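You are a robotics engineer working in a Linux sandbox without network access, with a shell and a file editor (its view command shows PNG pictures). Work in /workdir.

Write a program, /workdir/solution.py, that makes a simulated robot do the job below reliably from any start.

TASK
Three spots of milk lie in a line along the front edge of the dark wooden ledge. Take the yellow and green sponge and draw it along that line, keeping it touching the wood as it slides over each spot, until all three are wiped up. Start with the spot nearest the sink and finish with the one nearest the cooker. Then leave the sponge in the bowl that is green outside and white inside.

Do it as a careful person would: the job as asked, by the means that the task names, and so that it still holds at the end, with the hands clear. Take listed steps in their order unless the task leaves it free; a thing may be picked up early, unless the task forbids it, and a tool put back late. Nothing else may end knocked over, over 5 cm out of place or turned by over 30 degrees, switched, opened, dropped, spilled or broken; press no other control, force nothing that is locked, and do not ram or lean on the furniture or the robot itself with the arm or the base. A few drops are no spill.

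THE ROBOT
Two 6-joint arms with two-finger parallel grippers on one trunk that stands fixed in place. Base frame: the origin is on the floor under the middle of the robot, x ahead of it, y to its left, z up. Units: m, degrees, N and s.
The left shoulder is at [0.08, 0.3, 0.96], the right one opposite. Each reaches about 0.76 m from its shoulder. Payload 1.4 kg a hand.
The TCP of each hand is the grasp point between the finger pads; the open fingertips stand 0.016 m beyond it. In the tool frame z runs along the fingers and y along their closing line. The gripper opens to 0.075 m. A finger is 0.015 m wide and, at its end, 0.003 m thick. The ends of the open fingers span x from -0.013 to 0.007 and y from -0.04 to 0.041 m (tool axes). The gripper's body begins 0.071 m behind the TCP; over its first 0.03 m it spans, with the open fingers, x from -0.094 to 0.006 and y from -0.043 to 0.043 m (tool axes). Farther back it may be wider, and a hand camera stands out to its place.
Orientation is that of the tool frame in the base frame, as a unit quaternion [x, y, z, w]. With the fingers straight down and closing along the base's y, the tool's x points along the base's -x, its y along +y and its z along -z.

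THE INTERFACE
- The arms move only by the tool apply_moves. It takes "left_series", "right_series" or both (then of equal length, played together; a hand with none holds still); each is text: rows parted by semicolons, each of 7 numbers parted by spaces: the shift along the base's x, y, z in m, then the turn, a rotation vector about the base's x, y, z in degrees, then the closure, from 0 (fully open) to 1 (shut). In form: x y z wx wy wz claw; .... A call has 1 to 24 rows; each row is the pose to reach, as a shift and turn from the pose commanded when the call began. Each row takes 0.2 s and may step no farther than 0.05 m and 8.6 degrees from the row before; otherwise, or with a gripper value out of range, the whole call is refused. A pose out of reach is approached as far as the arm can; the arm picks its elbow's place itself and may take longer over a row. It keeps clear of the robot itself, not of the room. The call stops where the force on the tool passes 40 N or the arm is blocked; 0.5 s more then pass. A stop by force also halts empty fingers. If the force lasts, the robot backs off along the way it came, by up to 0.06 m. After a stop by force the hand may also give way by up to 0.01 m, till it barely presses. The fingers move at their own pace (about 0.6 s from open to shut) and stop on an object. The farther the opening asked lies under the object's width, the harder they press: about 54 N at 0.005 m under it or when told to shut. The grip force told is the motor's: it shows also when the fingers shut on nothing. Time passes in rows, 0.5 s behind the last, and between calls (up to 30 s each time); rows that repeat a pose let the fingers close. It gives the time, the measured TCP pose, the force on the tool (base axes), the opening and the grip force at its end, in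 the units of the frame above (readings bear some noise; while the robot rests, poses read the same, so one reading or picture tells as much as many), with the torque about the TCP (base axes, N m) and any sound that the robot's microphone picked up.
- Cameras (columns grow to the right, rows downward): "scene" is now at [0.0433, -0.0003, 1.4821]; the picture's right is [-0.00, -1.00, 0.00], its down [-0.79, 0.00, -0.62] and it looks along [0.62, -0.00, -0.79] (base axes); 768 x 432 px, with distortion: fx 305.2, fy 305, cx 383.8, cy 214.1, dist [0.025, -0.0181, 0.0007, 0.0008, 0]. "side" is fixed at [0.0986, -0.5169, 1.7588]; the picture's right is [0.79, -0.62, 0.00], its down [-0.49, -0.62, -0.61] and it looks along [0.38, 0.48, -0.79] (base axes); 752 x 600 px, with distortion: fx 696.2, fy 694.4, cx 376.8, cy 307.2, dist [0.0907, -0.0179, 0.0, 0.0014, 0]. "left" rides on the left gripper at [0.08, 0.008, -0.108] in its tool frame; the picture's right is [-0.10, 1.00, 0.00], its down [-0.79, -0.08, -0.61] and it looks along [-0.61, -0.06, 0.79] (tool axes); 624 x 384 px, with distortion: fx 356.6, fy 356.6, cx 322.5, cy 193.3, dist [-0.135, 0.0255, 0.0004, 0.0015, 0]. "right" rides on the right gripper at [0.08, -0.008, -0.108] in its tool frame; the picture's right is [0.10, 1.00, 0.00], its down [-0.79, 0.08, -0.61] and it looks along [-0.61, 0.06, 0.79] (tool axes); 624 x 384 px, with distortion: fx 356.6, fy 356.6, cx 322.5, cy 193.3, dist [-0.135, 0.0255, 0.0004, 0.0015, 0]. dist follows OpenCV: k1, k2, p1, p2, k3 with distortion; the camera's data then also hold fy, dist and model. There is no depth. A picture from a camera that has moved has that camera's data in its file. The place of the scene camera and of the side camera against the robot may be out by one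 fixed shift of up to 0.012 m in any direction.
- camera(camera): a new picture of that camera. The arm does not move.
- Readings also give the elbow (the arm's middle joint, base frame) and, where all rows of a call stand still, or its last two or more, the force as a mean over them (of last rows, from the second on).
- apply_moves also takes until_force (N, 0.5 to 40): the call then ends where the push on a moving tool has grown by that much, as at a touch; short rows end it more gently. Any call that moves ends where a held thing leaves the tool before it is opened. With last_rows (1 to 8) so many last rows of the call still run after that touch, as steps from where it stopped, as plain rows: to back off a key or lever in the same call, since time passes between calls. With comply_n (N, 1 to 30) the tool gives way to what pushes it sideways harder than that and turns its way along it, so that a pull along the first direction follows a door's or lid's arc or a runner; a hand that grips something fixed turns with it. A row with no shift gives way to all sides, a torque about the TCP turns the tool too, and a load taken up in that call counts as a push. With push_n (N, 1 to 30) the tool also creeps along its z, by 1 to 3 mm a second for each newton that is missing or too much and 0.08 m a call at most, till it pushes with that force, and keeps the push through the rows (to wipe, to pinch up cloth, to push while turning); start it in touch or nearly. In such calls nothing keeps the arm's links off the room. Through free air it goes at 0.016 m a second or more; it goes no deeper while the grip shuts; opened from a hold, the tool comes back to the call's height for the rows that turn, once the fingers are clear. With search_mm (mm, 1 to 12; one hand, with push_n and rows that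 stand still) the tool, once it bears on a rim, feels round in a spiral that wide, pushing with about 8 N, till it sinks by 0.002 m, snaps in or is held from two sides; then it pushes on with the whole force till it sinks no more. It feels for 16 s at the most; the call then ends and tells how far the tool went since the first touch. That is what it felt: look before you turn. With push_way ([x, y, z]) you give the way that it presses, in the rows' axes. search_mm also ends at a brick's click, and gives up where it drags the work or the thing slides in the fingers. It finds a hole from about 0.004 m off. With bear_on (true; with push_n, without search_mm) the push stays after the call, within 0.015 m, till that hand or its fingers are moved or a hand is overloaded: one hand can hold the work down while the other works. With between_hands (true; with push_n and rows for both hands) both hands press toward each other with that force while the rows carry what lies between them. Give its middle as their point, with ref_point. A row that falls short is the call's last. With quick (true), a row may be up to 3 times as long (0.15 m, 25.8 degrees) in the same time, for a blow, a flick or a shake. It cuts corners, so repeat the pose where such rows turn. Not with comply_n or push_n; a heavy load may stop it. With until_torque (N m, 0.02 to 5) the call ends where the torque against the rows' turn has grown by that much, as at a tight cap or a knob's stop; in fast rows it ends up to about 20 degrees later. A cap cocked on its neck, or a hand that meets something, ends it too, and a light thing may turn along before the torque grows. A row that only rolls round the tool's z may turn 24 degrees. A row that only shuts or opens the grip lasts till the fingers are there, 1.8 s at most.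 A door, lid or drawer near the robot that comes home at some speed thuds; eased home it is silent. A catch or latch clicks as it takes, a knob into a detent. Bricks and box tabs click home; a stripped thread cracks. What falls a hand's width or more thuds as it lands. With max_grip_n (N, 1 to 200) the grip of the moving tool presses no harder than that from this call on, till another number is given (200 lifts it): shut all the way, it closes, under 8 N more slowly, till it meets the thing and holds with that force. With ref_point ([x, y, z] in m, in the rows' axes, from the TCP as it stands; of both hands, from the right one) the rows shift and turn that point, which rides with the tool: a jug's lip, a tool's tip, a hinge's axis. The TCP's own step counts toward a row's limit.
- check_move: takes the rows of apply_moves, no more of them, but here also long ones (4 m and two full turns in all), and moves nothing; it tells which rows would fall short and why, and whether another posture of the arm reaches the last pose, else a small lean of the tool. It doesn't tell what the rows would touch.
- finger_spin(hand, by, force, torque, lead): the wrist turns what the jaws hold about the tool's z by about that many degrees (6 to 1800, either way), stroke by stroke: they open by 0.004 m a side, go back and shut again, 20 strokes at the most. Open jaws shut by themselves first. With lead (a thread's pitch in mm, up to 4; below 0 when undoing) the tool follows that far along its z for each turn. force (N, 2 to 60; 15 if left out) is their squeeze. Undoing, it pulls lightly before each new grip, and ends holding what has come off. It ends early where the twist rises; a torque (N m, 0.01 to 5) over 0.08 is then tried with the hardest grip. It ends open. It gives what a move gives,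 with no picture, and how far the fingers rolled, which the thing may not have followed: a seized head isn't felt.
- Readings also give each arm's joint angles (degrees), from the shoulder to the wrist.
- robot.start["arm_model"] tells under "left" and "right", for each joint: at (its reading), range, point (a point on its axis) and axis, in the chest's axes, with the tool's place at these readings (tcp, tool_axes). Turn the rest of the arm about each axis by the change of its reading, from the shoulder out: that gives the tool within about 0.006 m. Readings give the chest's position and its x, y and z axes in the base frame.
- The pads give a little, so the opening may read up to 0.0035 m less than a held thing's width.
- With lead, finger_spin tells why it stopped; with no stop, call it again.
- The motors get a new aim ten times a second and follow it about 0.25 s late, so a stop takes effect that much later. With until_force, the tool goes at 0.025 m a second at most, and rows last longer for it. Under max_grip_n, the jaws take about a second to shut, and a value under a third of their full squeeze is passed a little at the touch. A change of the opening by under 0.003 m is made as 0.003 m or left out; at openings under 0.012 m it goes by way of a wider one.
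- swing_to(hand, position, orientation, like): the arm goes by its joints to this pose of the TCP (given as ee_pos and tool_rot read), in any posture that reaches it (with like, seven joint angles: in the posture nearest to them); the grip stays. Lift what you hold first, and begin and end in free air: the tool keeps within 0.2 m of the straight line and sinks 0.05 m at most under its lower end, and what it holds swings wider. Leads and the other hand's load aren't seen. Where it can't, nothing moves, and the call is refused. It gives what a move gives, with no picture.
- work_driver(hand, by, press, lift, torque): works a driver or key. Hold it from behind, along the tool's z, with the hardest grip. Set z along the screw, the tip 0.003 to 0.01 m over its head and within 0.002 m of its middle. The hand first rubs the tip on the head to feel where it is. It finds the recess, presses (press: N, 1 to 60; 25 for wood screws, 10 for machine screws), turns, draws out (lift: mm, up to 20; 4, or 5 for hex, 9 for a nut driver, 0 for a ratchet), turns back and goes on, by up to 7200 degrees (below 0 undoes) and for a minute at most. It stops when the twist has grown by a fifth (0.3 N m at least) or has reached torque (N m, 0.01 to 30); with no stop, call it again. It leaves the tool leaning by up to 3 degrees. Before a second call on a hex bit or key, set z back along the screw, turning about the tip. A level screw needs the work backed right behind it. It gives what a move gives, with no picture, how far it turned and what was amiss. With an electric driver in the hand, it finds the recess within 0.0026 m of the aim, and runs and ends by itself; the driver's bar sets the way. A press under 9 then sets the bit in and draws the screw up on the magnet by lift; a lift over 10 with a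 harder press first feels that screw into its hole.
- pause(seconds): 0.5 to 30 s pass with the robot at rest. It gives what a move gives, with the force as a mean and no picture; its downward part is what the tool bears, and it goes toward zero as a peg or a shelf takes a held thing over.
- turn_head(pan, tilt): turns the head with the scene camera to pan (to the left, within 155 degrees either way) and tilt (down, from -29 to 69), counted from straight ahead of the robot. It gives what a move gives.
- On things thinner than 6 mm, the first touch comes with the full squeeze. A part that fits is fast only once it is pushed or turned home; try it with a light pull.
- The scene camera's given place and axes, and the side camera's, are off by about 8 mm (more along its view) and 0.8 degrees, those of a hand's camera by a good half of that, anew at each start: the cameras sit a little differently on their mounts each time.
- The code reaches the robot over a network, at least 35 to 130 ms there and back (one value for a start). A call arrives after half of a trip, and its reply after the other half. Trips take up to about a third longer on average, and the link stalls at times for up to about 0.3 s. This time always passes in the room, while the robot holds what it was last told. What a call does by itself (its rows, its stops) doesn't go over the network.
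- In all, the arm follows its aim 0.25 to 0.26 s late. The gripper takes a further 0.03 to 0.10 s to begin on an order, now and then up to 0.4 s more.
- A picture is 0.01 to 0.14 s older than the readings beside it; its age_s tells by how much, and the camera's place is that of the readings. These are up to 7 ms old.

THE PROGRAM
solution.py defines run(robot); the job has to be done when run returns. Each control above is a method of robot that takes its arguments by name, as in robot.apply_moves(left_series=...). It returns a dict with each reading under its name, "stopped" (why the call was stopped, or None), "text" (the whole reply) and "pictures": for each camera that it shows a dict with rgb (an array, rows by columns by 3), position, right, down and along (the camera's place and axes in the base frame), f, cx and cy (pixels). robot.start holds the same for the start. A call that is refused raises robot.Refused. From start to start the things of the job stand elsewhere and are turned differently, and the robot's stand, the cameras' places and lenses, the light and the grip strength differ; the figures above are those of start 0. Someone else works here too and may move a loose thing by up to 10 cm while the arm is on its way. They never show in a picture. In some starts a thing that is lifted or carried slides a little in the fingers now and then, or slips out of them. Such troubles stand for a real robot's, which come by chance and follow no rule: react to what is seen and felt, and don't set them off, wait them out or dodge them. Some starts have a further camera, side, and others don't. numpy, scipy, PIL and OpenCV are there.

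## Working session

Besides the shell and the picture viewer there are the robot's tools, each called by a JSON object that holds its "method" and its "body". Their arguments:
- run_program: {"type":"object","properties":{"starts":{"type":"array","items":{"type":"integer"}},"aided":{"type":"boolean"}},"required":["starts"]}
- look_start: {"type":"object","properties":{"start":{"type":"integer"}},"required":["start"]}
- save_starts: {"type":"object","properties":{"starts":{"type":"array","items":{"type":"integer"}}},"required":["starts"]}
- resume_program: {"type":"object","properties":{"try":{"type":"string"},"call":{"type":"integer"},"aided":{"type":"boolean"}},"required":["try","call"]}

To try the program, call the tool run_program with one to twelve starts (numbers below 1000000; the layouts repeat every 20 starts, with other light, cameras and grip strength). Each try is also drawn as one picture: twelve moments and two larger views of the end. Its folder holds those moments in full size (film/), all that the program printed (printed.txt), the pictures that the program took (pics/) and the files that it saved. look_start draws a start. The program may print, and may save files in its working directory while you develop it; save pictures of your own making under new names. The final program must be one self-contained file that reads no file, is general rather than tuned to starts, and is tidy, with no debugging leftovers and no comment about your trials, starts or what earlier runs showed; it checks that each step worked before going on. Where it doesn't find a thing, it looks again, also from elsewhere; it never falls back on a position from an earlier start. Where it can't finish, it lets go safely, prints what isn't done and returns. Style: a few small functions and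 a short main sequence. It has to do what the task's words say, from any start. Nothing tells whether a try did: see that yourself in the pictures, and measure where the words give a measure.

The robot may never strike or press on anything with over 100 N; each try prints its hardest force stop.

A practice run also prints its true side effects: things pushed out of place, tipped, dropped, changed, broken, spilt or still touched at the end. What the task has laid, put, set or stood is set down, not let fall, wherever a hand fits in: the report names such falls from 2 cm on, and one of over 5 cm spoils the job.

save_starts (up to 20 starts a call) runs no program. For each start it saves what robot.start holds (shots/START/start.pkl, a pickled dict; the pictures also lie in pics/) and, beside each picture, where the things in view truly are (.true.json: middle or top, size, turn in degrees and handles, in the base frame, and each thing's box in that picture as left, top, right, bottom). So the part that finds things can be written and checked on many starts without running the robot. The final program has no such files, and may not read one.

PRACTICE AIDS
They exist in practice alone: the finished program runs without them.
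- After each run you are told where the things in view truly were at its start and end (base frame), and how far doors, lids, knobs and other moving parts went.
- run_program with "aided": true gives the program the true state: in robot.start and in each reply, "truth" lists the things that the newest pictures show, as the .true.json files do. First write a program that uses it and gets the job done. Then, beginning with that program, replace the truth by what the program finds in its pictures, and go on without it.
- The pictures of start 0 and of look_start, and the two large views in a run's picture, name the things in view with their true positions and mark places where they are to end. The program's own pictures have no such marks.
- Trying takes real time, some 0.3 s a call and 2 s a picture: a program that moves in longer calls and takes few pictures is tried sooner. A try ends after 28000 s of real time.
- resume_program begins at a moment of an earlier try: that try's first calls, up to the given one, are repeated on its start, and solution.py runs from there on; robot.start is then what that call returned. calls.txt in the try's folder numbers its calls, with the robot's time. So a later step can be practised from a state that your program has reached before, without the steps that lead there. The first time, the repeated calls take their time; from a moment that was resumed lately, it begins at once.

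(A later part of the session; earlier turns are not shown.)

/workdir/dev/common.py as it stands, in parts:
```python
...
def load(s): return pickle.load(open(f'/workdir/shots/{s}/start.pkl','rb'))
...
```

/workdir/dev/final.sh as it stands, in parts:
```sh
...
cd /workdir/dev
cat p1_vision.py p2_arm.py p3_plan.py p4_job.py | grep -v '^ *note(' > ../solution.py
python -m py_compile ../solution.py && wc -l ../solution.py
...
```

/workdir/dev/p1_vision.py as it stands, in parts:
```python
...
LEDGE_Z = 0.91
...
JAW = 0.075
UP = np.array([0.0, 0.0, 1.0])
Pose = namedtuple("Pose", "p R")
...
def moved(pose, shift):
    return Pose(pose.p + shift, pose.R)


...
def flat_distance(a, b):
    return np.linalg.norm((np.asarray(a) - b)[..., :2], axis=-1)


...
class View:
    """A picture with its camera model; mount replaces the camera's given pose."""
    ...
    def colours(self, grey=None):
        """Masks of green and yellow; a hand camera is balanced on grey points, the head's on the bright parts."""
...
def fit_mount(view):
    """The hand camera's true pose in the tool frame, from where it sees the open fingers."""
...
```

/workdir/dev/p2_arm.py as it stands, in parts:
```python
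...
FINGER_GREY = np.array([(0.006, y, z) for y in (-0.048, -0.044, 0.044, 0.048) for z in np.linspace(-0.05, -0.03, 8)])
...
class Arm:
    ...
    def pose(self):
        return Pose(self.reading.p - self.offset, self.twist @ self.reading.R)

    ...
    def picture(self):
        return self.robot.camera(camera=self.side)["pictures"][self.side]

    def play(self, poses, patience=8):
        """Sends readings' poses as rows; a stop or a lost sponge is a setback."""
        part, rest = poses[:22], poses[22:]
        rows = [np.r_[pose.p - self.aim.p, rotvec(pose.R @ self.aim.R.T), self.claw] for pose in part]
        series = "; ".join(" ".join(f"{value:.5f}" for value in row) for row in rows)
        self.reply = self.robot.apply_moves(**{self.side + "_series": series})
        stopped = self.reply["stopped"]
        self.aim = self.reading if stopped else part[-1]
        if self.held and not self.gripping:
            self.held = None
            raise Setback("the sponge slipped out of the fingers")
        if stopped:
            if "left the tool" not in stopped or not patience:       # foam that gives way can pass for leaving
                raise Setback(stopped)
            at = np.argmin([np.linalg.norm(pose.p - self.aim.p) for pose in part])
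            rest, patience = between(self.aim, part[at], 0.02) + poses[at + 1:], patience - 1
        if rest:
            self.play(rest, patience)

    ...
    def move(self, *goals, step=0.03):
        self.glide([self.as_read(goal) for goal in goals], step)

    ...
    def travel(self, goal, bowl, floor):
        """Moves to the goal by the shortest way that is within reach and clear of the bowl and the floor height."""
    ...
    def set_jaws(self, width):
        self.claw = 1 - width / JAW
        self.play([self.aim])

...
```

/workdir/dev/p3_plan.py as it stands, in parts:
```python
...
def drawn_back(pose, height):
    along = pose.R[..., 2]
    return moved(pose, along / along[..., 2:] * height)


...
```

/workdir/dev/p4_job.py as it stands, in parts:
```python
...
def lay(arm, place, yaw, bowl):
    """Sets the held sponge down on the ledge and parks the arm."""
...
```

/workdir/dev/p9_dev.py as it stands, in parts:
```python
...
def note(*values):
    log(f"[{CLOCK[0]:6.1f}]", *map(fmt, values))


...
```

```bash
cd /workdir/dev; cat p4_job.py; cat p9_dev.py x_hook.py x_abort.py
```

```text
# ---------------------------------------------------------------- the steps

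SQUEEZE = 0.5            # the share of its width that the gripped sponge keeps
PRESS = 0.011            # how far the wiping arm aims below where the wood stops it
EXTRA_STEP_COST, DRAG_COST = 0.7, 0.4
HEAD_ANGLES = ((5, 52), (-10, 56), (20, 48), (5, 60))
Scene = namedtuple("Scene", "sponge bowl spots milk view")


def survey(robot, spots):
    """Finds the things, turning the head if one is missing. The sponge is None once it is in the bowl."""
    for pan, tilt in HEAD_ANGLES:
        robot.turn_head(pan=pan, tilt=tilt)
        view = head_view(robot)
        bowl, line = find_bowl(view), find_spots(view) if spots is None else spots
        if bowl is None or line is None:
            continue
        milk = [p.mean(0) for p in find_milk(view) if flat_distance(line, p.mean(0)).min() < 0.05]
        sponge = find_sponge(view, bowl)
        if sponge or sponge_in_bowl(view, bowl):
            return Scene(sponge, bowl, line, milk, view)
    raise Setback("the sponge, the bowl or the three spots cannot be seen")


def head_view(robot):
    return View(robot.camera(camera="scene")["pictures"]["scene"])


def approach(arm, held, scene):
    """Brings the open fingers just over the sponge, guided by the hand camera; returns the pose of the grip."""
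    (grip, sponge), bowl = held, scene.bowl
    grasp, ready = hand_at(grip, sponge.p, sponge.yaw), poised(grip, sponge.p, sponge.yaw)
    arm.travel(lookout(arm, ready), bowl, LEDGE_Z + sponge_size(sponge.rest)[2] + 0.015)
    planned = arm.room(stacked([ready, grasp]), bowl).min()
    arm.sight(sponge, 0.045)
    if arm.room(stacked([ready, grasp]), bowl).min() < min(planned - 0.004, 0.008):
        raise Setback("the sponge is too far for this grip")
    for _ in range(4):
        arm.settle(ready)
        arm.sight(sponge, 0.014)
        if abs((arm.pose.p - ready.p) @ ready.R[:, 1]) < (JAW - sponge_size(sponge.rest)[1]) / 2 - 0.0025:
            break
    if rearranged(scene.view, head_view(arm.robot), sponge.p):
        raise Setback("something has been moved, at or near the sponge")
    return grasp


def take(arm, held, scene):
    """Pinches the sponge and lifts it."""
    for _ in range(3):
        grasp = approach(arm, held, scene)
        arm.move(grasp, step=0.01)
        note("entered", arm)
        if arm.lag[2] < 0.01:                    # with more, a finger may have landed on the sponge
            break
    arm.settle(grasp)
    arm.set_jaws(SQUEEZE * sponge_size(held.sponge.rest)[1])
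    if not arm.gripping:
        raise Setback("the fingers did not get the sponge")
    arm.held, arm.first_force, arm.first_offset = held, arm.grip_force, arm.offset
    arm.move(moved(grasp, UP * 0.015))
    arm.settle(raised(arm, grasp))


def drag(arm, held, place, yaw, scene):
    """Slides the sponge to the place under both fingertips."""
    press = approach(arm, held, scene)
    arm.set_jaws(0.055)
    arm.move(press, step=0.008)
    note("pressed", arm)
    trim = arm.inward(press.p) * 0.018           # a pressing arm gives way outward
    arm.move(moved(press, trim), moved(hand_at(held.grip, place, yaw), trim), step=0.008)
    note("dragged", arm)
    arm.move(moved(arm.pose, UP * 0.015), step=0.015)


def withdraw(arm, bowl):
    """Opens the fingers, draws them back and parks the arm."""
    arm.held = None
    if arm.claw:
        arm.set_jaws(JAW)
    if flat_distance(arm.pose.p, arm.home.p) > 0.03:
        clear = moved(drawn_back(arm.pose, 0.02), UP * 0.017)
        arm.move(clear, raised(arm, clear), step=0.015)
        arm.travel(arm.home, bowl, LEDGE_Z + 0.075)


def lay(arm, place, yaw, bowl):
    """Sets the held sponge down on the ledge and parks the arm."""
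    down = hand_at(arm.held.grip, place, yaw)
    arm.travel(raised(arm, down), bowl, LEDGE_Z + 0.015)
    try:
        arm.move(moved(down, UP * 0.01), step=0.015)
        arm.settle(down)
    finally:
        withdraw(arm, bowl)


def align(arm, view, most=0.06):
    """Sets the arm's offset right by where the head camera sees the held sponge."""
    shift = track_sponge(view, held_sponge(arm.pose, arm.held))
    note("align", shift, "believed", held_sponge(arm.pose, arm.held).p)
    if shift is not None and np.linalg.norm(shift) < most:
        arm.offset = arm.offset - shift


def lane(arm, scene):
    """Poses that carry the sponge past the milk, as far behind it as the arm reaches."""
    for back, pitch in itertools.product((0.095, 0.08, 0.06, 0.04, 0.02, 0), (0, 5, 10)):
        places = scene.spots[[-1, 0]] + [[back, -0.04, LIFT], [back, 0.06, LIFT]]
        poses = [hand_at(arm.held.grip, p + UP * 0.0005 * pitch, bearing(-arm.inward(p)), pitch) for p in places]
        if min(arm.room(pose, scene.bowl) for pose in poses) > 0.008:
            break
    note("lane", back, pitch)
    return poses


def touch_down(arm, pose):
    """Lowers the sponge till the wood holds the hand back."""
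    arm.move(pose, step=0.006)
    for _ in range(12):
        if arm.lag[2] > PRESS + 0.001:
            return
        arm.play([moved(arm.aim, UP * -0.004)] * 2)
    raise Setback("the sponge did not meet the wood")


def slide(arm, corners):
    """Draws the sponge along the wood in short stretches, each aimed to keep it pressed and on its line."""
    for count, pose in enumerate(through(corners, 0.045)):
        arm.offset = arm.offset + UP * (arm.pose.p - pose.p)[2]
        if count % 2 == 0:
            align(arm, head_view(arm.robot), 0.03)
        arm.move(moved(pose, [-arm.lag[0], 0, -PRESS]), step=0.01)
        note("stroke", arm, pose.p)


def wipe(arm, scene):
    """Draws the held sponge over the three spots in one stroke, from the sink to the cooker."""
    costs, yaws = wipe_costs(arm, arm.held.grip, scene.spots, scene.bowl)
    yaw = yaws[costs[:, 0].argmin()]
    corners = [hand_at(arm.held.grip, place, yaw) for place in stroke(scene.spots, yaw)]
    behind = lane(arm, scene)
    arm.travel(behind[0], scene.bowl, LEDGE_Z + 0.015)
    arm.move(behind[1], moved(corners[0], UP * LIFT))
    arm.settle(moved(corners[0], UP * 0.015))
    align(arm, head_view(arm.robot))
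    touch_down(arm, corners[0])
    note("depth", arm, yaw)
    slide(arm, corners)
    arm.move(moved(arm.pose, UP * 0.01), raised(arm, arm.pose), step=0.015)


def hover(arm, pose):
    """Holds the sponge at this pose, set right to the left or right by the head camera; returns its last view."""
    for _ in range(3):
        arm.settle(pose)
        view, sponge = head_view(arm.robot), held_sponge(arm.pose, arm.held)
        shift, side = track_sponge(view, sponge), np.cross(UP, sponge.p - view.pose.p)
        miss = 0 if shift is None or not arm.firm else shift @ side / side[1]
        note("hover", shift, "miss", miss, "believed", sponge.p)
        arm.offset = arm.offset - [0, miss, 0]
        if abs(miss) < 0.006:
            break
    return view


def serve(arm, bowl):
    """Sets the held sponge down in the bowl, once the bowl is seen to be right under it."""
    for _ in range(3):
        costs, ways = bowl_costs(arm, arm.held.grip, bowl)
        if not np.isfinite(costs).any() or not arm.firm:
            break
        over, down = in_bowl(arm.held.grip, bowl, *ways[costs[:, 0].argmin()])
        arm.travel(over, bowl, LEDGE_Z + 0.015)
        before, bowl = bowl, find_bowl(hover(arm, over))
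        note("bowl over", bowl, before, ways[costs[:, 0].argmin()], costs.min())
        if bowl is None:
            break
        if flat_distance(bowl, before) < 0.015:
            arm.move(moved(over, bowl - before), moved(down, bowl - before), step=0.008)
            note("down", arm)
            return withdraw(arm, bowl)
    raise Setback("the bowl cannot be served with this grip")


def wiping_costs(arm, scene):
    return wipe_costs(arm, pinches(scene.sponge), scene.spots, scene.bowl)[0].min(0)


def serving_costs(arm, scene):
    return bowl_costs(arm, pinches(scene.sponge), scene.bowl)[0].min(0)


def fetch(arm, other, scene, use_cost):
    """Takes the sponge with a grip fit for its use and returns True, or else moves it to a handier place."""
    sponge = scene.sponge
    cost, held = grasps(arm, pinches(sponge), scene, use_cost)[0]
    offers = handover_places(arm, use_cost, scene, sponge.p)
    later = np.full(len(use_cost), offers[2].min(initial=np.inf) + EXTRA_STEP_COST)
    relays = handover_places(other, later, scene, sponge.p)
    carry = best_transfer((arm, other), pinches(sponge), scene, offers)
    pull = best_transfer((arm, other), presses(sponge), scene, [np.concatenate(both) for both in zip(offers, relays)])
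    note("fetch", arm.side, cost, held, "\n[        carry", tuple(carry), "\n[        slide", tuple(pull))
    if cost < min(carry.cost, pull.cost + DRAG_COST) + EXTRA_STEP_COST:
        take(arm, held, scene)
        return True
    if carry.cost < pull.cost + DRAG_COST:
        take(carry.arm, carry.held, scene)
        lay(carry.arm, carry.place, carry.yaw, scene.bowl)
    elif np.isfinite(pull.cost):
        drag(pull.arm, pull.held, pull.place, pull.yaw, scene)
    else:
        raise Setback("neither arm can get at the sponge")
    return False


def hand_over(giver, taker, scene):
    """Lays the sponge where the other arm can best take it for the bowl."""
    bowl = find_bowl(head_view(giver.robot))
    scene = scene._replace(milk=[], bowl=scene.bowl if bowl is None or flat_distance(bowl, scene.bowl) > 0.12 else bowl)
    offers = handover_places(taker, serving_costs(taker, scene), scene, giver.pose.p)
    cost, place, yaw = best_handover(giver, giver.held.grip, offers, scene.bowl)
    note("hand over", cost, place, yaw)
    if not np.isfinite(cost):
        place, yaw = scene.spots[-1], 0
    lay(giver, place, yaw, scene.bowl)


def clear_hands(arms, scene):
    """Lays what is still held back where it was taken and parks both arms, so that the whole ledge is in view."""
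    for arm in arms:
        if arm.held:
            arm.offset = arm.first_offset
            lay(arm, arm.held.sponge.p, arm.held.sponge.yaw, scene.bowl)
        withdraw(arm, scene and scene.bowl)


def run(robot):
    arms = left, right = Arm(robot, "left"), Arm(robot, "right")
    scene, strokes = None, 0
    for rounds_left in reversed(range(16)):
        try:
            clear_hands(arms, scene)
            scene = survey(robot, scene and scene.spots)
            note("scene", scene)
            if scene.sponge is None or not rounds_left:
                break
            if strokes == 0 or scene.milk and strokes < 3:
                if fetch(left, right, scene, wiping_costs(left, scene)):
                    wipe(left, scene)
                    strokes += 1
                    hand_over(left, right, scene)
            elif fetch(right, left, scene, serving_costs(right, scene)):
                serve(right, scene.bowl)
        except (Setback, robot.Refused) as setback:
            print("Setback:", setback)
            note("Setback:", setback)
    if not scene or scene.milk or not strokes:
        print("Not done: the milk is not all wiped up.")
    if not scene or scene.sponge:
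        print("Not done: the sponge is not in the bowl.")


# ---------------------------------------------------------------- development only
import pickle, traceback
np.set_printoptions(precision=4, suppress=True, linewidth=220)
LOG, CLOCK, LINES = [], [0.0], []


def log(*a):
    LINES.append(' '.join(map(str, a)))


def fmt(v):
    if isinstance(v, Arm):
        r, d = v.reply, v.side
        return (f"{d} pose={v.pose.p} ang={tool_angles(v.pose.R).round(1)} lag={((v.reading.p - v.aim.p) * 1000).round(1)} "
                f"F={r[d + '_contact_force']} w={r[d + '_gripper_width']} gf={r[d + '_gripper_force']}")
    if isinstance(v, Held):
        return f"Held(ang={tool_angles(v.grip.R).round(0)} p={v.grip.p} yaw={v.sponge.yaw:.0f} rest={v.sponge.rest})"
    if isinstance(v, Scene):
        return f"sponge={v.sponge} bowl={v.bowl} spots={v.spots[:, :2].round(3).tolist()} milk={len(v.milk)}"
    if isinstance(v, tuple):
        return "(" + ", ".join(a.side if isinstance(a, Arm) else fmt(a) for a in v) + ")"
    return f"{v:.3f}" if isinstance(v, float) else str(v)


def note(*values):
    log(f"[{CLOCK[0]:6.1f}]", *map(fmt, values))


class Spy:
    def __init__(self, robot):
        self.robot, self.start, self.Refused, self.n = robot, robot.start, robot.Refused, 0

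    def __getattr__(self, name):
        def call(**kw):
            r = getattr(self.robot, name)(**kw)
            self.n += 1
            CLOCK[0] = r.get("clock", CLOCK[0])
            if name == "camera":
                LOG.append((self.n, kw["camera"], r))
                line = ""
                for t in r.get("truth") or []:
                    if t["name"] == "sponge":
                        c = np.array(t["corners"])[:, :2]
                        e = sorted([c[1] - c[0], c[2] - c[1]], key=lambda v: -np.linalg.norm(v))[0]
                        line += f" sponge {t['centre']} yaw {(bearing(e) + 90) % 180 - 90:.0f} top {t['top_z']}"
                    if t["name"] == "cereal bowl":
                        line += f" bowl {t['centre']}"
                log(f"         #{self.n} pic {len(LOG) - 1} {kw['camera']}{line}")
            elif name == "apply_moves":
                d = next(k for k in kw if k.endswith("_series"))[:-7]
                extra = [l for l in r["text"].split("\n") if l and not l.startswith(("left", "right", "chest", "head", "clock"))]
                log(f"         #{self.n} {d[0]} rows={kw[d + '_series'].count(';') + 1} t={r['clock']:.1f} p={r[d + '_ee_pos']} "
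                      f"ang={tool_angles(Rotation.from_quat(r[d + '_tool_rot']).as_matrix()).round(1)} F={r[d + '_contact_force']} "
                      f"w={r[d + '_gripper_width']} gf={r[d + '_gripper_force']} {r['stopped'] or ''} {extra or ''}")
            return r
        return call


def _wrap():
    sight = Arm.sight

    def spy_sight(self, *a, **k):
        before = self.offset
        try:
            return sight(self, *a, **k)
        finally:
            note("sight", "offset", (self.offset * 1000).round(1), "twist", rotvec(self.twist).round(1), "share", SHARE[0], self)
    Arm.sight = spy_sight
    refine = SpongeFit.refine

    def spy_refine(self, *a, **k):
        out = refine(self, *a, **k)
        SHARE[0] = float(out[1])
        return out
    SpongeFit.refine = spy_refine


SHARE = [0.0]
_wrap()
_run = run


def run(robot):
    try:
        _run(Spy(robot))
    except Exception:
        print(traceback.format_exc())
    finally:
        open("log.txt", "w").write("\n".join(LINES) + "\n")
        pickle.dump([robot.start] + LOG, open("log.pkl", "wb"))


SABOTAGE = False
_approach, _play, _count, _trouble = approach, Arm.play, [0, 0], [None]
_run2 = run


def run(robot):
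    if SABOTAGE:
        rng = np.random.default_rng(int(robot.start["pictures"]["scene"]["rgb"].sum()))
        _trouble[0] = ("roll", 1) if rng.random() < 0.5 else ("slip", rng.integers(2, 42))
        note("SABOTAGE plan", _trouble[0])
    _run2(robot)


def approach(arm, held, scene):
    grasp = _approach(arm, held, scene)
    _count[0] += abs(tool_angles(held.grip.R)[0]) < 5
    if _trouble[0] == ("roll", _count[0]):
        _trouble[0] = None
        note("SABOTAGE roll")
        side = grasp.R[:, 1] * 0.008
        arm.settle(moved(arm.pose, side))
        return moved(grasp, side)
    return grasp


def spy_play(self, poses, *a):
    if self.held:
        _count[1] += 1
        if _trouble[0] == ("slip", _count[1]):
            note("SABOTAGE slip", self)
            held, claw, self.held, self.claw = self.held, self.claw, None, 0.0
            _play(self, poses[:max(1, len(poses) // 2)])
            self.held, self.claw, poses = held, claw, poses[len(poses) // 2:]
    return _play(self, poses, *a)


Arm.play = spy_play
import numpy as np, cv2
from scipy.spatial.transform import Rotation


def run(robot):
    ims = []
    R = Rotation.from_quat(robot.start[SIDE + "_tool_rot"]).as_matrix()
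    along, across, up = R[:, 2], R[:, 1], np.array([0, 0, 1.0])
    fwd = np.cross(across, up)

    def look(tag, r):
        c = robot.camera(camera=SIDE)
        s = robot.camera(camera="scene")
        t = [x for x in (c.get("truth") or []) + (s.get("truth") or []) if x["name"] == "sponge"]
        print(tag, r[SIDE + "_ee_pos"], "w", r[SIDE + "_gripper_width"], "gf", r[SIDE + "_gripper_force"], (r.get("stopped") or "")[:20], "sponge", t and t[0]["centre"], t and t[0]["top_z"])
        im = np.ascontiguousarray(c["pictures"][SIDE]["rgb"][..., ::-1]); cv2.putText(im, tag, (5, 375), 0, 1, (0, 255, 255), 2)
        ims.append(cv2.resize(im, None, fx=.66, fy=.66))

    def go(tag, shift, claw, n=3):
        shift = np.asarray(shift, float)
        r = robot.apply_moves(**{SIDE + "_series": "; ".join(" ".join(f"{v:.4f}" for v in (*(shift * k / n), 0, 0, 0, claw)) for k in range(1, n + 1))})
        look(tag, r)

    look("start", robot.start)
    script(go, along, across, fwd, up)
    ims += [ims[0] * 0] * (-len(ims) % 4)
    cv2.imwrite("hook.png", np.vstack([np.hstack(ims[i:i + 4]) for i in range(0, len(ims), 4)]))


_slide, _aborted = slide, []


def slide(arm, corners):
    if _aborted:
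        return _slide(arm, corners)
    _aborted.append(1)
    _slide(arm, corners[:2])
    note("SABOTAGE stop")
    raise Setback("injected stop in the stroke")
```

```bash
cd /workdir/dev; for f in final_a final_b; do echo == $f; grep -n -A14 '^def withdraw' old/$f.py; done; ls /workdir; ls /workdir/runs 2>/dev/null | tail -20; cat summ.py brief.sh
```

```text
== final_a
786:def withdraw(arm, bowl):
787-    """Opens the fingers, draws them back and parks the arm."""
788-    arm.held = None
789-    if arm.claw:
790-        arm.set_jaws(JAW)
791-    if flat_distance(arm.pose.p, arm.home.p) > 0.03:
792-        clear = drawn_back(arm.pose, SPONGE_SIZE[2])
793-        arm.move(clear, raised(arm, clear), step=0.015)
794-        arm.travel(arm.home, bowl, LEDGE_Z + 0.075)
795-
796-
797-def lay(arm, place, yaw, bowl):
798-    """Sets the held sponge down on the ledge and parks the arm."""
799-    down = hand_at(arm.held.grip, place, yaw)
800-    arm.travel(raised(arm, down), bowl, LEDGE_Z + 0.015)
== final_b
807:def withdraw(arm, bowl):
808-    """Opens the fingers, draws them back and parks the arm."""
809-    arm.held = None
810-    if arm.claw:
811-        arm.set_jaws(JAW)
812-    if flat_distance(arm.pose.p, arm.home.p) > 0.03:
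813-        clear = moved(drawn_back(arm.pose, 0.02), UP * 0.017)
814-        arm.move(clear, raised(arm, clear), step=0.015)
815-        arm.travel(arm.home, bowl, LEDGE_Z + 0.075)
816-
817-
818-def lay(arm, place, yaw, bowl):
819-    """Sets the held sponge down on the ledge and parks the arm."""
820-    down = hand_at(arm.held.grip, place, yaw)
821-    arm.travel(raised(arm, down), bowl, LEDGE_Z + 0.015)
__pycache__
dev
pics
runs
shots
solution.py
start0
028_start1022
028_start1023
028_start1024
028_start1025
028_start1026
028_start1027
028_start1028
028_start1029
029_start1020
030_start1020
030_start1027
031_start1020
031_start131
031_start137
031_start140
032_start1020
033_start131
034_start1020
035_start1020
036_start131
# summ.py RUNDIR...: one line per try from the dev log
import sys,re,numpy as np
for d in sys.argv[1:]:
    L=open(d+'/log.txt').read().split('\n')
    pics=[l for l in L if ' pic ' in l]
    bowls=[np.array(eval(m.group(1))) for l in pics if (m:=re.search(r'bowl (\[.*?\])',l))]
    mv=max((np.linalg.norm(b-bowls[0]) for b in bowls),default=0)
    scenes=[l for l in L if '] scene ' in l]
    acts=''
    for l in L:
        if '] scene ' in l: acts+=' |'+('S' if 'rest=90' in l else 'U' if 'rest=180' in l else '')+l.split('milk=')[1]
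        elif '] pressed' in l: acts+='D'
        elif '] depth' in l: acts+='W'
        elif '] down' in l: acts+='B'
        elif 'SABOTAGE' in l: acts+='('+l.split('SABOTAGE ')[1][:4]+')'
        elif 'Setback:' in l: acts+='!'
        elif 'left the tool' in l and 'rows=1 ' not in l: acts+='~'
    sh=[float(m.group(1)) for l in L if (m:=re.search(r'share ([\d.]+)',l))]
    print(d.split('/')[-1],f'bowl moved {mv:.3f} minshare {min(sh,default=0):.2f}',acts)
#!/bin/bash
# brief.sh RUNDIR... : notes and stops only
for d in "$@"; do echo "=== $d"; f=$d/log.txt; [ -f $f ] || f=$d/printed.txt; grep -E '^\[|Setback|Traceback|Error|stopped|File|Not done|not done' $f | grep -v ' sight ' | cut -c1-${W:-230}; done
```

```bash
cd /workdir/runs; ls 035_start1020 036_start131 034_start1020 032_start1020; ls 035_start1020/pics 036_start131/pics; cat 035_start1020/printed.txt 036_start131/printed.txt | cut -c1-200
```

```text
032_start1020:
calls.txt
film
film.png
hook.png
pics
printed.txt
solution.py

034_start1020:
calls.txt
film
film.png
hook.png
pics
printed.txt
solution.py

035_start1020:
calls.txt
film
film.png
hook.png
pics
printed.txt
solution.py

036_start131:
calls.txt
film
film.png
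hook.png
pics
printed.txt
solution.py
035_start1020/pics:
037_right.json
037_right.png
038_scene.json
038_scene.png
040_right.json
040_right.png
041_scene.json
041_scene.png
043_right.json
043_right.png
044_scene.json
044_scene.png
046_right.json
046_right.png
047_scene.json
047_scene.png
049_right.json
049_right.png
050_scene.json
050_scene.png
052_right.json
052_right.png
053_scene.json
053_scene.png
055_right.json
055_right.png
056_scene.json
056_scene.png
058_right.json
058_right.png
059_scene.json
059_scene.png

036_start131/pics:
075_left.json
075_left.png
076_scene.json
076_scene.png
078_left.json
078_left.png
079_scene.json
079_scene.png
081_left.json
081_left.png
082_scene.json
082_scene.png
084_left.json
084_left.png
085_scene.json
085_scene.png
087_left.json
087_left.png
088_scene.json
088_scene.png
090_left.json
090_left.png
091_scene.json
091_scene.png
093_left.json
093_left.png
094_scene.json
094_scene.png
096_left.json
096_left.png
097_scene.json
097_scene.png
start [0.4156, -0.1063, 0.9874] w 0.075 gf 0.0  sponge [0.423, -0.103, 0.956] 0.98
down [0.4142, -0.1069, 0.9478] w 0.075 gf 0.0  sponge [0.421, -0.106, 0.926] 0.942
push [0.424, -0.1126, 0.9332] w 0.075 gf 0.0  sponge [0.421, -0.106, 0.926] 0.942
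back15 [0.4189, -0.1126, 0.9381] w 0.075 gf 0.0  sponge [0.419, -0.107, 0.926] 0.942
back30 [0.4132, -0.1083, 0.9476] w 0.075 gf 0.1  sponge [0.419, -0.107, 0.926] 0.942
back45 [0.4053, -0.1035, 0.9581] w 0.075 gf 0.0  sponge [0.419, -0.107, 0.926] 0.942
back60 [0.3998, -0.0978, 0.9729] w 0.075 gf 0.0  sponge [0.419, -0.107, 0.926] 0.942
back75 [0.3937, -0.0946, 0.9854] w 0.075 gf 0.2  sponge [0.419, -0.107, 0.926] 0.942
start [0.4415, -0.1191, 0.9895] w 0.0746 gf 0.1  sponge [0.454, -0.112, 0.947] 0.968
down [0.4429, -0.1202, 0.9569] w 0.0746 gf 0.1  sponge [0.453, -0.113, 0.926] 0.942
push [0.4486, -0.1351, 0.9444] w 0.0746 gf 0.1  sponge [0.453, -0.114, 0.926] 0.942
back15 [0.446, -0.1301, 0.9452] w 0.0746 gf 0.0  sponge [0.451, -0.113, 0.926] 0.942
back30 [0.4414, -0.1235, 0.9578] w 0.0746 gf 0.0  sponge [0.447, -0.113, 0.928] 0.946
back45 [0.4371, -0.1146, 0.9684] w 0.0746 gf 0.0  sponge [0.448, -0.112, 0.926] 0.942
back60 [0.4341, -0.106, 0.9818] w 0.0746 gf 0.0  sponge [0.448, -0.112, 0.926] 0.942
back75 [0.4304, -0.0977, 0.9933] w 0.0746 gf 0.0  sponge [0.448, -0.112, 0.926] 0.942
```

View /workdir/runs/036_start131/hook.png

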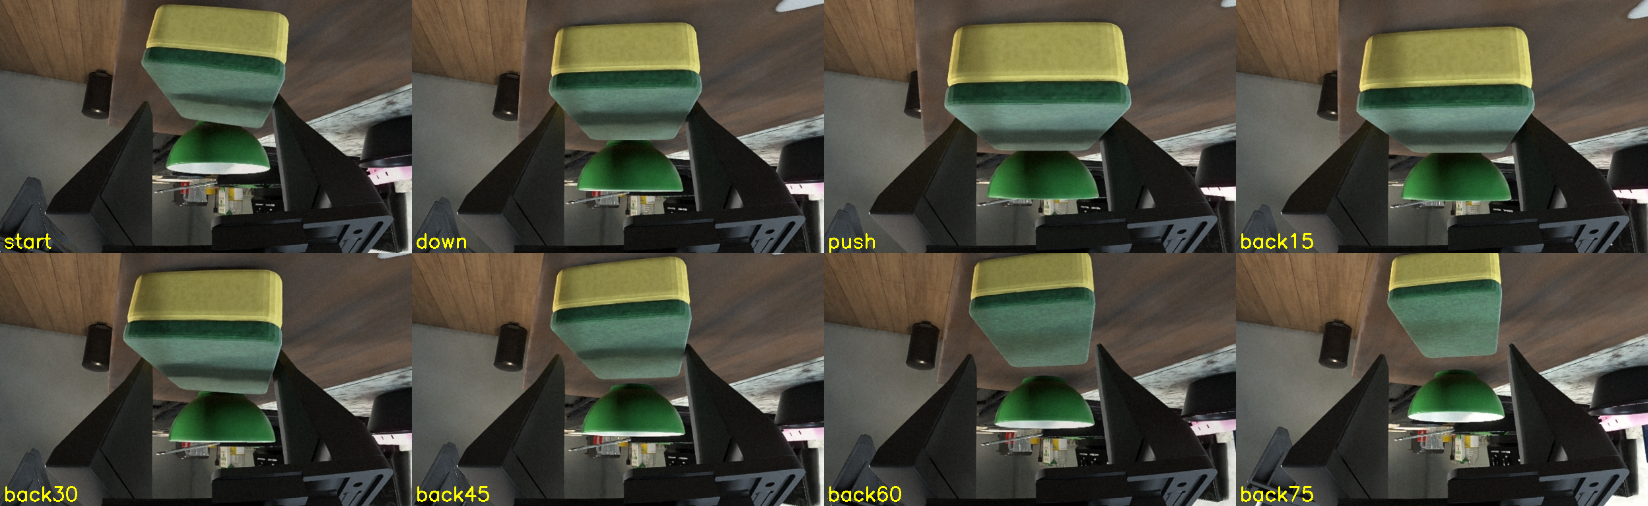

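```bash
cd /workdir/dev; python - <<'E'
import re
s=open('p4_job.py').read()
old=s[s.index('def withdraw(arm, bowl):'):s.index('def lay(arm, place, yaw, bowl):')]
new='''def let_go(arm):
    """Opens the fingers and draws them back along their length; anew from below if the foam clings to one."""
    arm.held = None
    arm.set_jaws(JAW)
    down, foam = arm.pose, arm.foam_in_view()
    back = moved(down, UP * 0.01 - down.R[:, 2] * 0.075)
    arm.move(back, step=0.008)
    for _ in range(2):
        left = arm.foam_in_view()
        note("let go", arm.side, foam, left, float(left / max(foam, 1)))
        if left < 0.42 * foam + 1000:
            break
        arm.move(down, step=0.008)
        arm.move(back, step=0.008)


def withdraw(arm, bowl):
    """Frees the hand and parks the arm."""
    if arm.claw:
        let_go(arm)
    elif flat_distance(arm.pose.p, arm.home.p) > 0.03:
        arm.move(drawn_back(arm.pose, 0.05), step=0.01)
    if flat_distance(arm.pose.p, arm.home.p) > 0.03:
        arm.travel(arm.home, bowl, LEDGE_Z + 0.075)


'''
s=s.replace(old,new)
open('p4_job.py','w').write(s)
s=open('p2_arm.py').read()
s=s.replace('''    def play(self, poses, patience=8):''','''    def foam_in_view(self):
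        """How many pixels of the hand camera's picture are yellow."""
        return int(View(self.picture(), self.mount).colours(FINGER_GREY)[1].sum())

    def play(self, poses, patience=8):''')
open('p2_arm.py','w').write(s)
E
cat > t44.py <<'E'
# yellow area in hand pictures of the snag replays
import sys,json,glob,numpy as np,cv2
exec(open('p1_vision.py').read()); exec(open('p2_arm.py').read())
for d in sys.argv[1:]:
    out=[]
    for f in sorted(glob.glob(d+'/pics/*_left.png')+glob.glob(d+'/pics/*_right.png')):
        j=json.load(open(f[:-3]+'json')); j['rgb']=cv2.imread(f)[...,::-1]
        side=1 if 'left' in f else -1
        axes=np.array([[-.10*side,1,0],[-.79,-.08*side,-.61],[-.61,-.06*side,.79]]).T
        v=View(j,Pose(np.array([.08,.008*side,-.108]),axes))
        v=View(j,fit_mount(v)) if not out else View(j,m)
        m=v.pose
        g,y=v.colours(FINGER_GREY)
        out.append((int(y.sum()),int((g|y).sum())))
    print(d[-14:],out)
E
python t44.py ../runs/03[2-6]_*; cat ../runs/032*/printed.txt ../runs/033*/printed.txt ../runs/034*/printed.txt| cut -c1-150
```

```text
/032_start1020 [(18024, 51009), (18904, 49334), (17873, 46624), (14165, 40645), (10515, 34489), (8590, 31117), (3721, 28227)]
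s/033_start131 [(22523, 43084), (23458, 46820), (20238, 39018), (15996, 35253), (12175, 32481), (9829, 30069), (8238, 27445), (6756, 26462)]
/034_start1020 [(13345, 35646), (12593, 36197), (11698, 39251), (11662, 38845), (8678, 42134), (5251, 41443), (5238, 41980), (5297, 42070)]
/035_start1020 [(13345, 35646), (11834, 39416), (16743, 48410), (15115, 46511), (11892, 39824), (9482, 33842), (7383, 29536), (6437, 26970)]
s/036_start131 [(14214, 42898), (15322, 47113), (19890, 46422), (17875, 45150), (17313, 49643), (12734, 44526), (9893, 38455), (7605, 33542)]
start [0.4515, -0.098, 0.9277] w 0.0319 gf 12.0  sponge [0.446, -0.093, 0.927] 0.943
open [0.4506, -0.0986, 0.9259] w 0.075 gf 0.2  sponge [0.446, -0.093, 0.926] 0.942
back15 [0.4441, -0.0985, 0.9274] w 0.075 gf 0.0  sponge [0.445, -0.093, 0.926] 0.942
back30 [0.4364, -0.0948, 0.9359] w 0.075 gf 0.0  sponge [0.443, -0.094, 0.926] 0.942
back45 [0.4301, -0.0901, 0.9501] w 0.075 gf 0.1  sponge [0.443, -0.094, 0.926] 0.942
back60 [0.4249, -0.086, 0.9627] w 0.075 gf 0.0  sponge [0.443, -0.094, 0.926] 0.942
up [0.426, -0.0855, 0.9879] w 0.075 gf 0.0  sponge [0.443, -0.094, 0.926] 0.942
start [0.4849, -0.1473, 0.9428] w 0.0346 gf 10.7  sponge [0.484, -0.136, 0.927] 0.945
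open [0.4817, -0.1481, 0.9436] w 0.0746 gf 0.0  sponge [0.482, -0.136, 0.926] 0.942
back15 [0.4815, -0.1381, 0.9439] w 0.0746 gf 0.2  sponge [0.482, -0.136, 0.926] 0.942
back30 [0.4757, -0.1245, 0.9477] w 0.0746 gf 0.0  sponge [0.482, -0.133, 0.926] 0.942
back45 [0.4707, -0.1146, 0.9593] w 0.0746 gf 0.1  sponge [0.482, -0.132, 0.926] 0.942
back60 [0.4678, -0.1046, 0.9714] w 0.0746 gf 0.1  sponge [0.482, -0.132, 0.926] 0.942
back75 [0.4634, -0.0971, 0.984] w 0.0746 gf 0.0  sponge [0.482, -0.132, 0.926] 0.942
up [0.4609, -0.0944, 1.0099] w 0.0746 gf 0.0  sponge [0.482, -0.132, 0.926] 0.942
start [0.4156, -0.1063, 0.9874] w 0.075 gf 0.0  sponge [0.423, -0.103, 0.956] 0.98
down [0.4136, -0.1074, 0.9589] w 0.075 gf 0.0  sponge [0.421, -0.105, 0.931] 0.951
down2 [0.4144, -0.1074, 0.9483] w 0.075 gf 0.0  sponge [0.42, -0.106, 0.926] 0.942
side [0.409, -0.1135, 0.9474] w 0.075 gf 0.0  sponge [0.417, -0.11, 0.926] 0.942
back15 [0.4037, -0.1137, 0.9559] w 0.075 gf 0.0  sponge [0.41, -0.112, 0.935] 0.96
back30 [0.3959, -0.1092, 0.9676] w 0.075 gf 0.1  sponge [0.404, -0.107, 0.942] 0.969
back45 [0.3903, -0.104, 0.982] w 0.075 gf 0.0  sponge [0.399, -0.101, 0.957] 0.984
back60 [0.384, -0.0998, 0.9947] w 0.075 gf 0.2  sponge [0.392, -0.097, 0.969] 0.996
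```

```bash
cd /workdir/dev; cat > t44.py <<'E'
# overlap of yellow in successive hand pictures of the snag replays
import sys,json,glob,numpy as np,cv2
exec(open('p1_vision.py').read()); exec(open('p2_arm.py').read())
for d in sys.argv[1:]:
    out=[]
    for f in sorted(glob.glob(d+'/pics/*_left.png')+glob.glob(d+'/pics/*_right.png')):
        j=json.load(open(f[:-3]+'json')); j['rgb']=cv2.imread(f)[...,::-1]
        side=1 if 'left' in f else -1
        axes=np.array([[-.10*side,1,0],[-.79,-.08*side,-.61],[-.61,-.06*side,.79]]).T
        v=View(j,Pose(np.array([.08,.008*side,-.108]),axes))
        v=View(j,fit_mount(v)) if not out else View(j,m)
        m=v.pose
        out.append(v.colours(FINGER_GREY)[1])
    for k in (1,2): print(d[-14:],k,[(int((a&b).sum()),round(float((a&b).sum()/b.sum()),2)) for a,b in zip(out,out[k:])])
E
python t44.py ../runs/03[2-6]_*
```

```text
/032_start1020 1 [(15486, 0.82), (16465, 0.92), (13184, 0.93), (8451, 0.8), (6715, 0.78), (0, 0.0)]
/032_start1020 2 [(13221, 0.74), (13665, 0.96), (7862, 0.75), (4943, 0.58), (0, 0.0)]
s/033_start131 1 [(21208, 0.9), (16549, 0.82), (15450, 0.97), (9606, 0.79), (7284, 0.74), (5957, 0.72), (90, 0.01)]
s/033_start131 2 [(17052, 0.84), (14100, 0.88), (10532, 0.87), (5072, 0.52), (3825, 0.46), (21, 0.0)]
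/034_start1020 1 [(12215, 0.97), (11151, 0.95), (10044, 0.86), (6263, 0.72), (3786, 0.72), (4679, 0.89), (4843, 0.91)]
/034_start1020 2 [(11344, 0.97), (10004, 0.86), (7297, 0.84), (1940, 0.37), (4062, 0.78), (4811, 0.91)]
/035_start1020 1 [(11349, 0.96), (10574, 0.63), (13527, 0.89), (11668, 0.98), (9265, 0.98), (5805, 0.79), (5339, 0.83)]
/035_start1020 2 [(11102, 0.66), (11513, 0.76), (10743, 0.9), (9251, 0.98), (6075, 0.82), (3987, 0.62)]
s/036_start131 1 [(8477, 0.55), (14789, 0.74), (16072, 0.9), (12360, 0.71), (10047, 0.79), (7982, 0.81), (7021, 0.92)]
s/036_start131 2 [(8904, 0.45), (12902, 0.72), (14708, 0.85), (6053, 0.48), (5692, 0.58), (5304, 0.7)]
```

View /workdir/runs/034_start1020/hook.png

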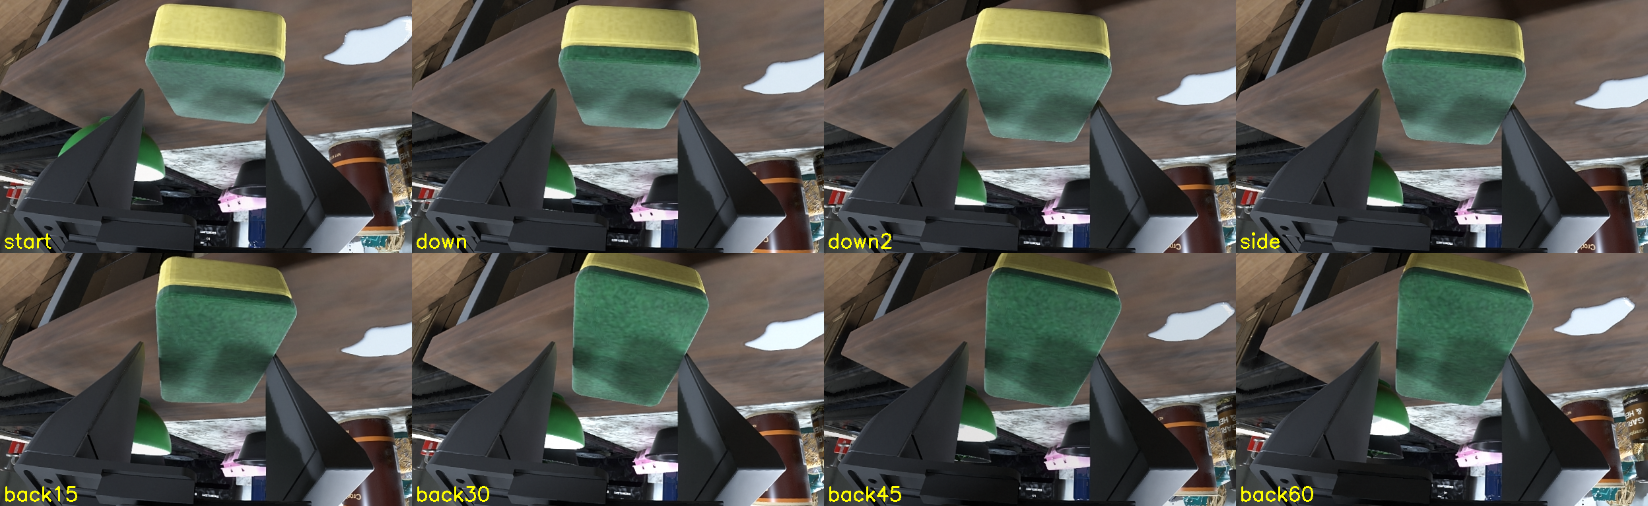

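```bash
cd /workdir/dev; python - <<'E'
s=open('p4_job.py').read()
old=s[s.index('def let_go(arm):'):s.index('def withdraw(arm, bowl):')]
new='''def clings(arm):
    """Raises the hand; tells whether the foam kept its place in the hand camera's picture, caught on a fingertip."""
    before = arm.foam_in_view()
    arm.move(moved(arm.pose, UP * 0.028), step=0.01)
    after = arm.foam_in_view()
    note("clings", arm.side, int(before.sum()), int(after.sum()), int((before & after).sum()))
    return (before & after).sum() > 0.6 * after.sum() + 500


def let_go(arm):
    """Opens the fingers and draws them back along their length; anew from below if the sponge comes along."""
    arm.held = None
    arm.set_jaws(JAW)
    down = arm.pose
    back = moved(down, UP * 0.008 - down.R[:, 2] * 0.065)
    arm.move(back, step=0.008)
    for _ in range(2):
        if not clings(arm):
            break
        arm.move(back, down, step=0.008)
        arm.move(back, step=0.008)


'''
s=s.replace(old,new)
open('p4_job.py','w').write(s)
s=open('p2_arm.py').read()
s=s.replace('''        """How many pixels of the hand camera's picture are yellow."""
        return int(View(self.picture(), self.mount).colours(FINGER_GREY)[1].sum())''','''        return View(self.picture(), self.mount).colours(FINGER_GREY)[1] > 0''')
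open('p2_arm.py','w').write(s)
E
ls t*.py | xargs head -qn1 | cut -c1-140 | tail -32; ls ../shots | tr '\n' ' '
```

```text
import sys,numpy as np,cv2
# shares of the head fit for the right and the wrong rest, over saved starts and logged pictures
# visible size of the sponge in the side and scene pictures
# margins of the milk tests for true spots and for other blobs
# new find_milk / find_spots against the old on all survey pictures
# find_bowl in all head pictures against the truth; find_sponge when the sponge is in the bowl
# raw hand pictures with colour masks: RUN:idx,..
# collect hand pictures with their sight guesses
# show collected hand pictures with masks and a fresh fit: names...
# drags: planned against achieved
import io,contextlib
# head fit on logged pictures: RUN:idx,..
# refit all collected hand pictures, at several gains
# every candidate blob of the head fit: true sponge or not, with its best share
# descents of takes: sideways drift of the reading from the last sight, and lag at that sight
# planner feasibility when the bowl or the sponge is moved by 6-10 cm
# one row a try: first look, three moments of the stroke, last look
# last alignment over the bowl against the truth
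# steadiness: change of the offset between sights of one approach, settle calls, misses
# dataset of scene pictures with the bowl's truth
import pickle,sys,numpy as np,cv2
import time,types
import pickle,numpy as np
import pickle,numpy as np
import pickle,sys,numpy as np,cv2,collections
import pickle,numpy as np,re
# overlap of yellow in successive hand pictures of the snag replays
import sys
import sys,types
import sys,types
# offline check of the hand-camera fit: t8.py RUNDIR...
# head-camera detections on saved starts
0 1 10 100 101 102 103 104 105 106 107 108 109 11 110 111 112 113 114 115 116 117 118 119 12 120 121 122 123 124 125 126 127 128 129 13 130 131 132 133 134 135 136 137 138 139 14 140 141 142 143 144 145 146 147 148 149 15 150 151 152 153 154 155 156 157 158 159 16 160 161 162 163 164 165 166 167 168 169 17 170 171 172 173 174 175 176 177 178 179 18 19 2 3 4 5 6 7 8 9 
```

```bash
cd /workdir/dev; cat t34.py; cat common.py | head -50; cat t30.py | head -30
```

```text
# planner feasibility when the bowl or the sponge is moved by 6-10 cm
import sys,types
exec(open('p1_vision.py').read()+open('p2_arm.py').read()+open('p3_plan.py').read()+open('p4_job.py').read())
from common import load,truth
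from multiprocessing import Pool
def note(*a):pass
class Did(Exception):pass
def take(arm,held,scene): raise Did('take',arm,held)
def drag(arm,held,place,yaw,scene): raise Did('drag',arm,held,place,yaw)
def one(s):
    st=load(s);robot=types.SimpleNamespace(start=st);L,R=Arm(robot,'left'),Arm(robot,'right');v=View(st['pictures']['scene'])
    bowl=find_bowl(v);sp=find_sponge(v,bowl);spots=find_spots(v);out=[];rng=np.random.default_rng(s)
    if spots is None or sp is None: return [(s,'unseen')]
    xl=spots[:,0].mean();out.append((s,'base',round(xl,2),round(spots[-1,1],2),bowl[:2].round(2).tolist(),sp.p[:2].round(2).tolist()))
    for k in range(40):
        d=heading(rng.uniform(0,360))*rng.uniform(.06,.1);b,p=(bowl+d,sp) if k%2 else (bowl,sp._replace(p=sp.p+d,yaw=sp.yaw+rng.uniform(-20,20)))
        if not(xl-.05<b[0]<xl+.16 and xl-.07<p.p[0]<xl+.16) or flat_distance(b,p.p)<.13 or flat_distance(spots,b).min()<.12 or flat_distance(spots,p.p).min()<.08: continue
        sc=Scene(p,b,spots,list(spots),v);w=wiping_costs(L,sc);sv=serving_costs(R,sc);why=''
        if not np.isfinite(w).any(): why+='wipe '
        if not np.isfinite(sv).any(): why+='serve '
        if not why:
            try: fetch(L,R,sc,w)
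            except Did: pass
            except Setback: why+='fetch '
            if not np.isfinite(handover_places(R,sv,sc._replace(milk=[]),spots[-1])[2]).any(): why+='handover'
        out.append((s,'bowl' if k%2 else 'sponge',why,b[:2].round(2).tolist(),p.p[:2].round(2).tolist(),round(p.yaw)))
    return out
O=[o for x in Pool(2).map(one,range(20)) for o in x]
print([o for o in O if o[1]=='unseen']);print('gap last spot - bowl y',sorted(round(float(o[3]-o[4][1]),2) for o in O if o[1]=='base'))
for k in ('bowl','sponge'):
    A=[o for o in O if o[1]==k];B=[o for o in A if o[2]];print(k,len(A),len(B))
    for o in B[:22]: print('  ',o)
import pickle,json,numpy as np,cv2
from scipy.spatial.transform import Rotation as Rot
def load(s): return pickle.load(open(f'/workdir/shots/{s}/start.pkl','rb'))
def truth(s,cam='scene'):
    t={}
    for c in ('left','right','side','scene'):
        try:
            for th in json.load(open(f'/workdir/shots/{s}/pics/000_{c}.true.json'))['things']: t[th['name']]=th
        except FileNotFoundError: pass
    return t
def K(p): return np.array([[p['f'],0,p['cx']],[0,p.get('fy',p['f']),p['cy']],[0,0,1.]])
def axes(p): return np.array([p['right'],p['down'],p['along']],float)
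def proj(p,P):
    P=np.asarray(P,float).reshape(-1,3)
    c=(P-p['position'])@axes(p).T
    uv,_=cv2.projectPoints(c,np.zeros(3),np.zeros(3),K(p),np.asarray(p['dist'],float))
    return uv.reshape(-1,2)
def back(p,uv,z):
    n=cv2.undistortPoints(np.asarray(uv,float).reshape(-1,1,2),K(p),np.asarray(p['dist'],float)).reshape(-1,2)
    d=np.c_[n,np.ones(len(n))]@axes(p)
    return p['position']+d*((z-p['position'][2])/d[:,2])[:,None]
def ortho(p,z,x0=.3,x1=.8,y0=-.5,y1=.6,res=.002):
    xs=np.arange(x1,x0,-res);ys=np.arange(y1,y0,-res)
    X,Y=np.meshgrid(xs,ys,indexing='ij')
    uv=proj(p,np.c_[X.ravel(),Y.ravel(),np.full(X.size,z)]).astype(np.float32).reshape(*X.shape,2)
    return cv2.remap(p['rgb'],uv[...,0],uv[...,1],cv2.INTER_LINEAR),X,Y
# head fit on logged pictures: RUN:idx,..
import sys,pickle
exec(open('p1_vision.py').read())
from mont import mont
ims=[]
for arg in sys.argv[1:]:
  run,idx=arg.split(':');L=pickle.load(open(f'../runs/{run}/log.pkl','rb'))[1:]
  for i in map(int,idx.split(',')):
    r=L[i][2];p=r['pictures']['scene'];view=View(p);t=[t for t in r['truth'] if t['name']=='sponge'][0];u=view.project(np.array(t['centre'])).astype(int)
    fit, grid = SpongeFit(view), table_grid(LEDGE_Z + 0.025);G,Y=view.colours()
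    green, yellow = (view.sample(mask, grid) > 0 for mask in (G,Y))
    K=4;im=cv2.resize(p['rgb'][u[1]-35:u[1]+35,u[0]-50:u[0]+50,::-1],None,fx=K,fy=K,interpolation=cv2.INTER_NEAREST)
    for m,c in ((G,(255,128,0)),(Y,(255,0,255))):
        cs,_=cv2.findContours(cv2.resize(m[u[1]-35:u[1]+35,u[0]-50:u[0]+50],None,fx=K,fy=K,interpolation=cv2.INTER_NEAREST),cv2.RETR_LIST,cv2.CHAIN_APPROX_NONE);cv2.drawContours(im,cs,-1,c,1)
    for blob in blobs(view.sample(fit.mask, grid)):
        if flat_distance(grid[blob].mean(0),t['centre'])<.06: print(i,blob.sum(),(blob&yellow).sum(),(blob&green).sum())
    s=find_sponge(view,find_bowl(view));print(s)
    if s:
        pose=sponge_pose(s)
        for o,_ in fit.outlines(pose):
            for q in view.project(o@pose.R.T+pose.p): cv2.circle(im,tuple(np.round((q-u+[50.5,35.5])*K).astype(int)),1,(0,0,255),-1)
    ims.append(im)
mont(ims,'v.png',3,400)
```

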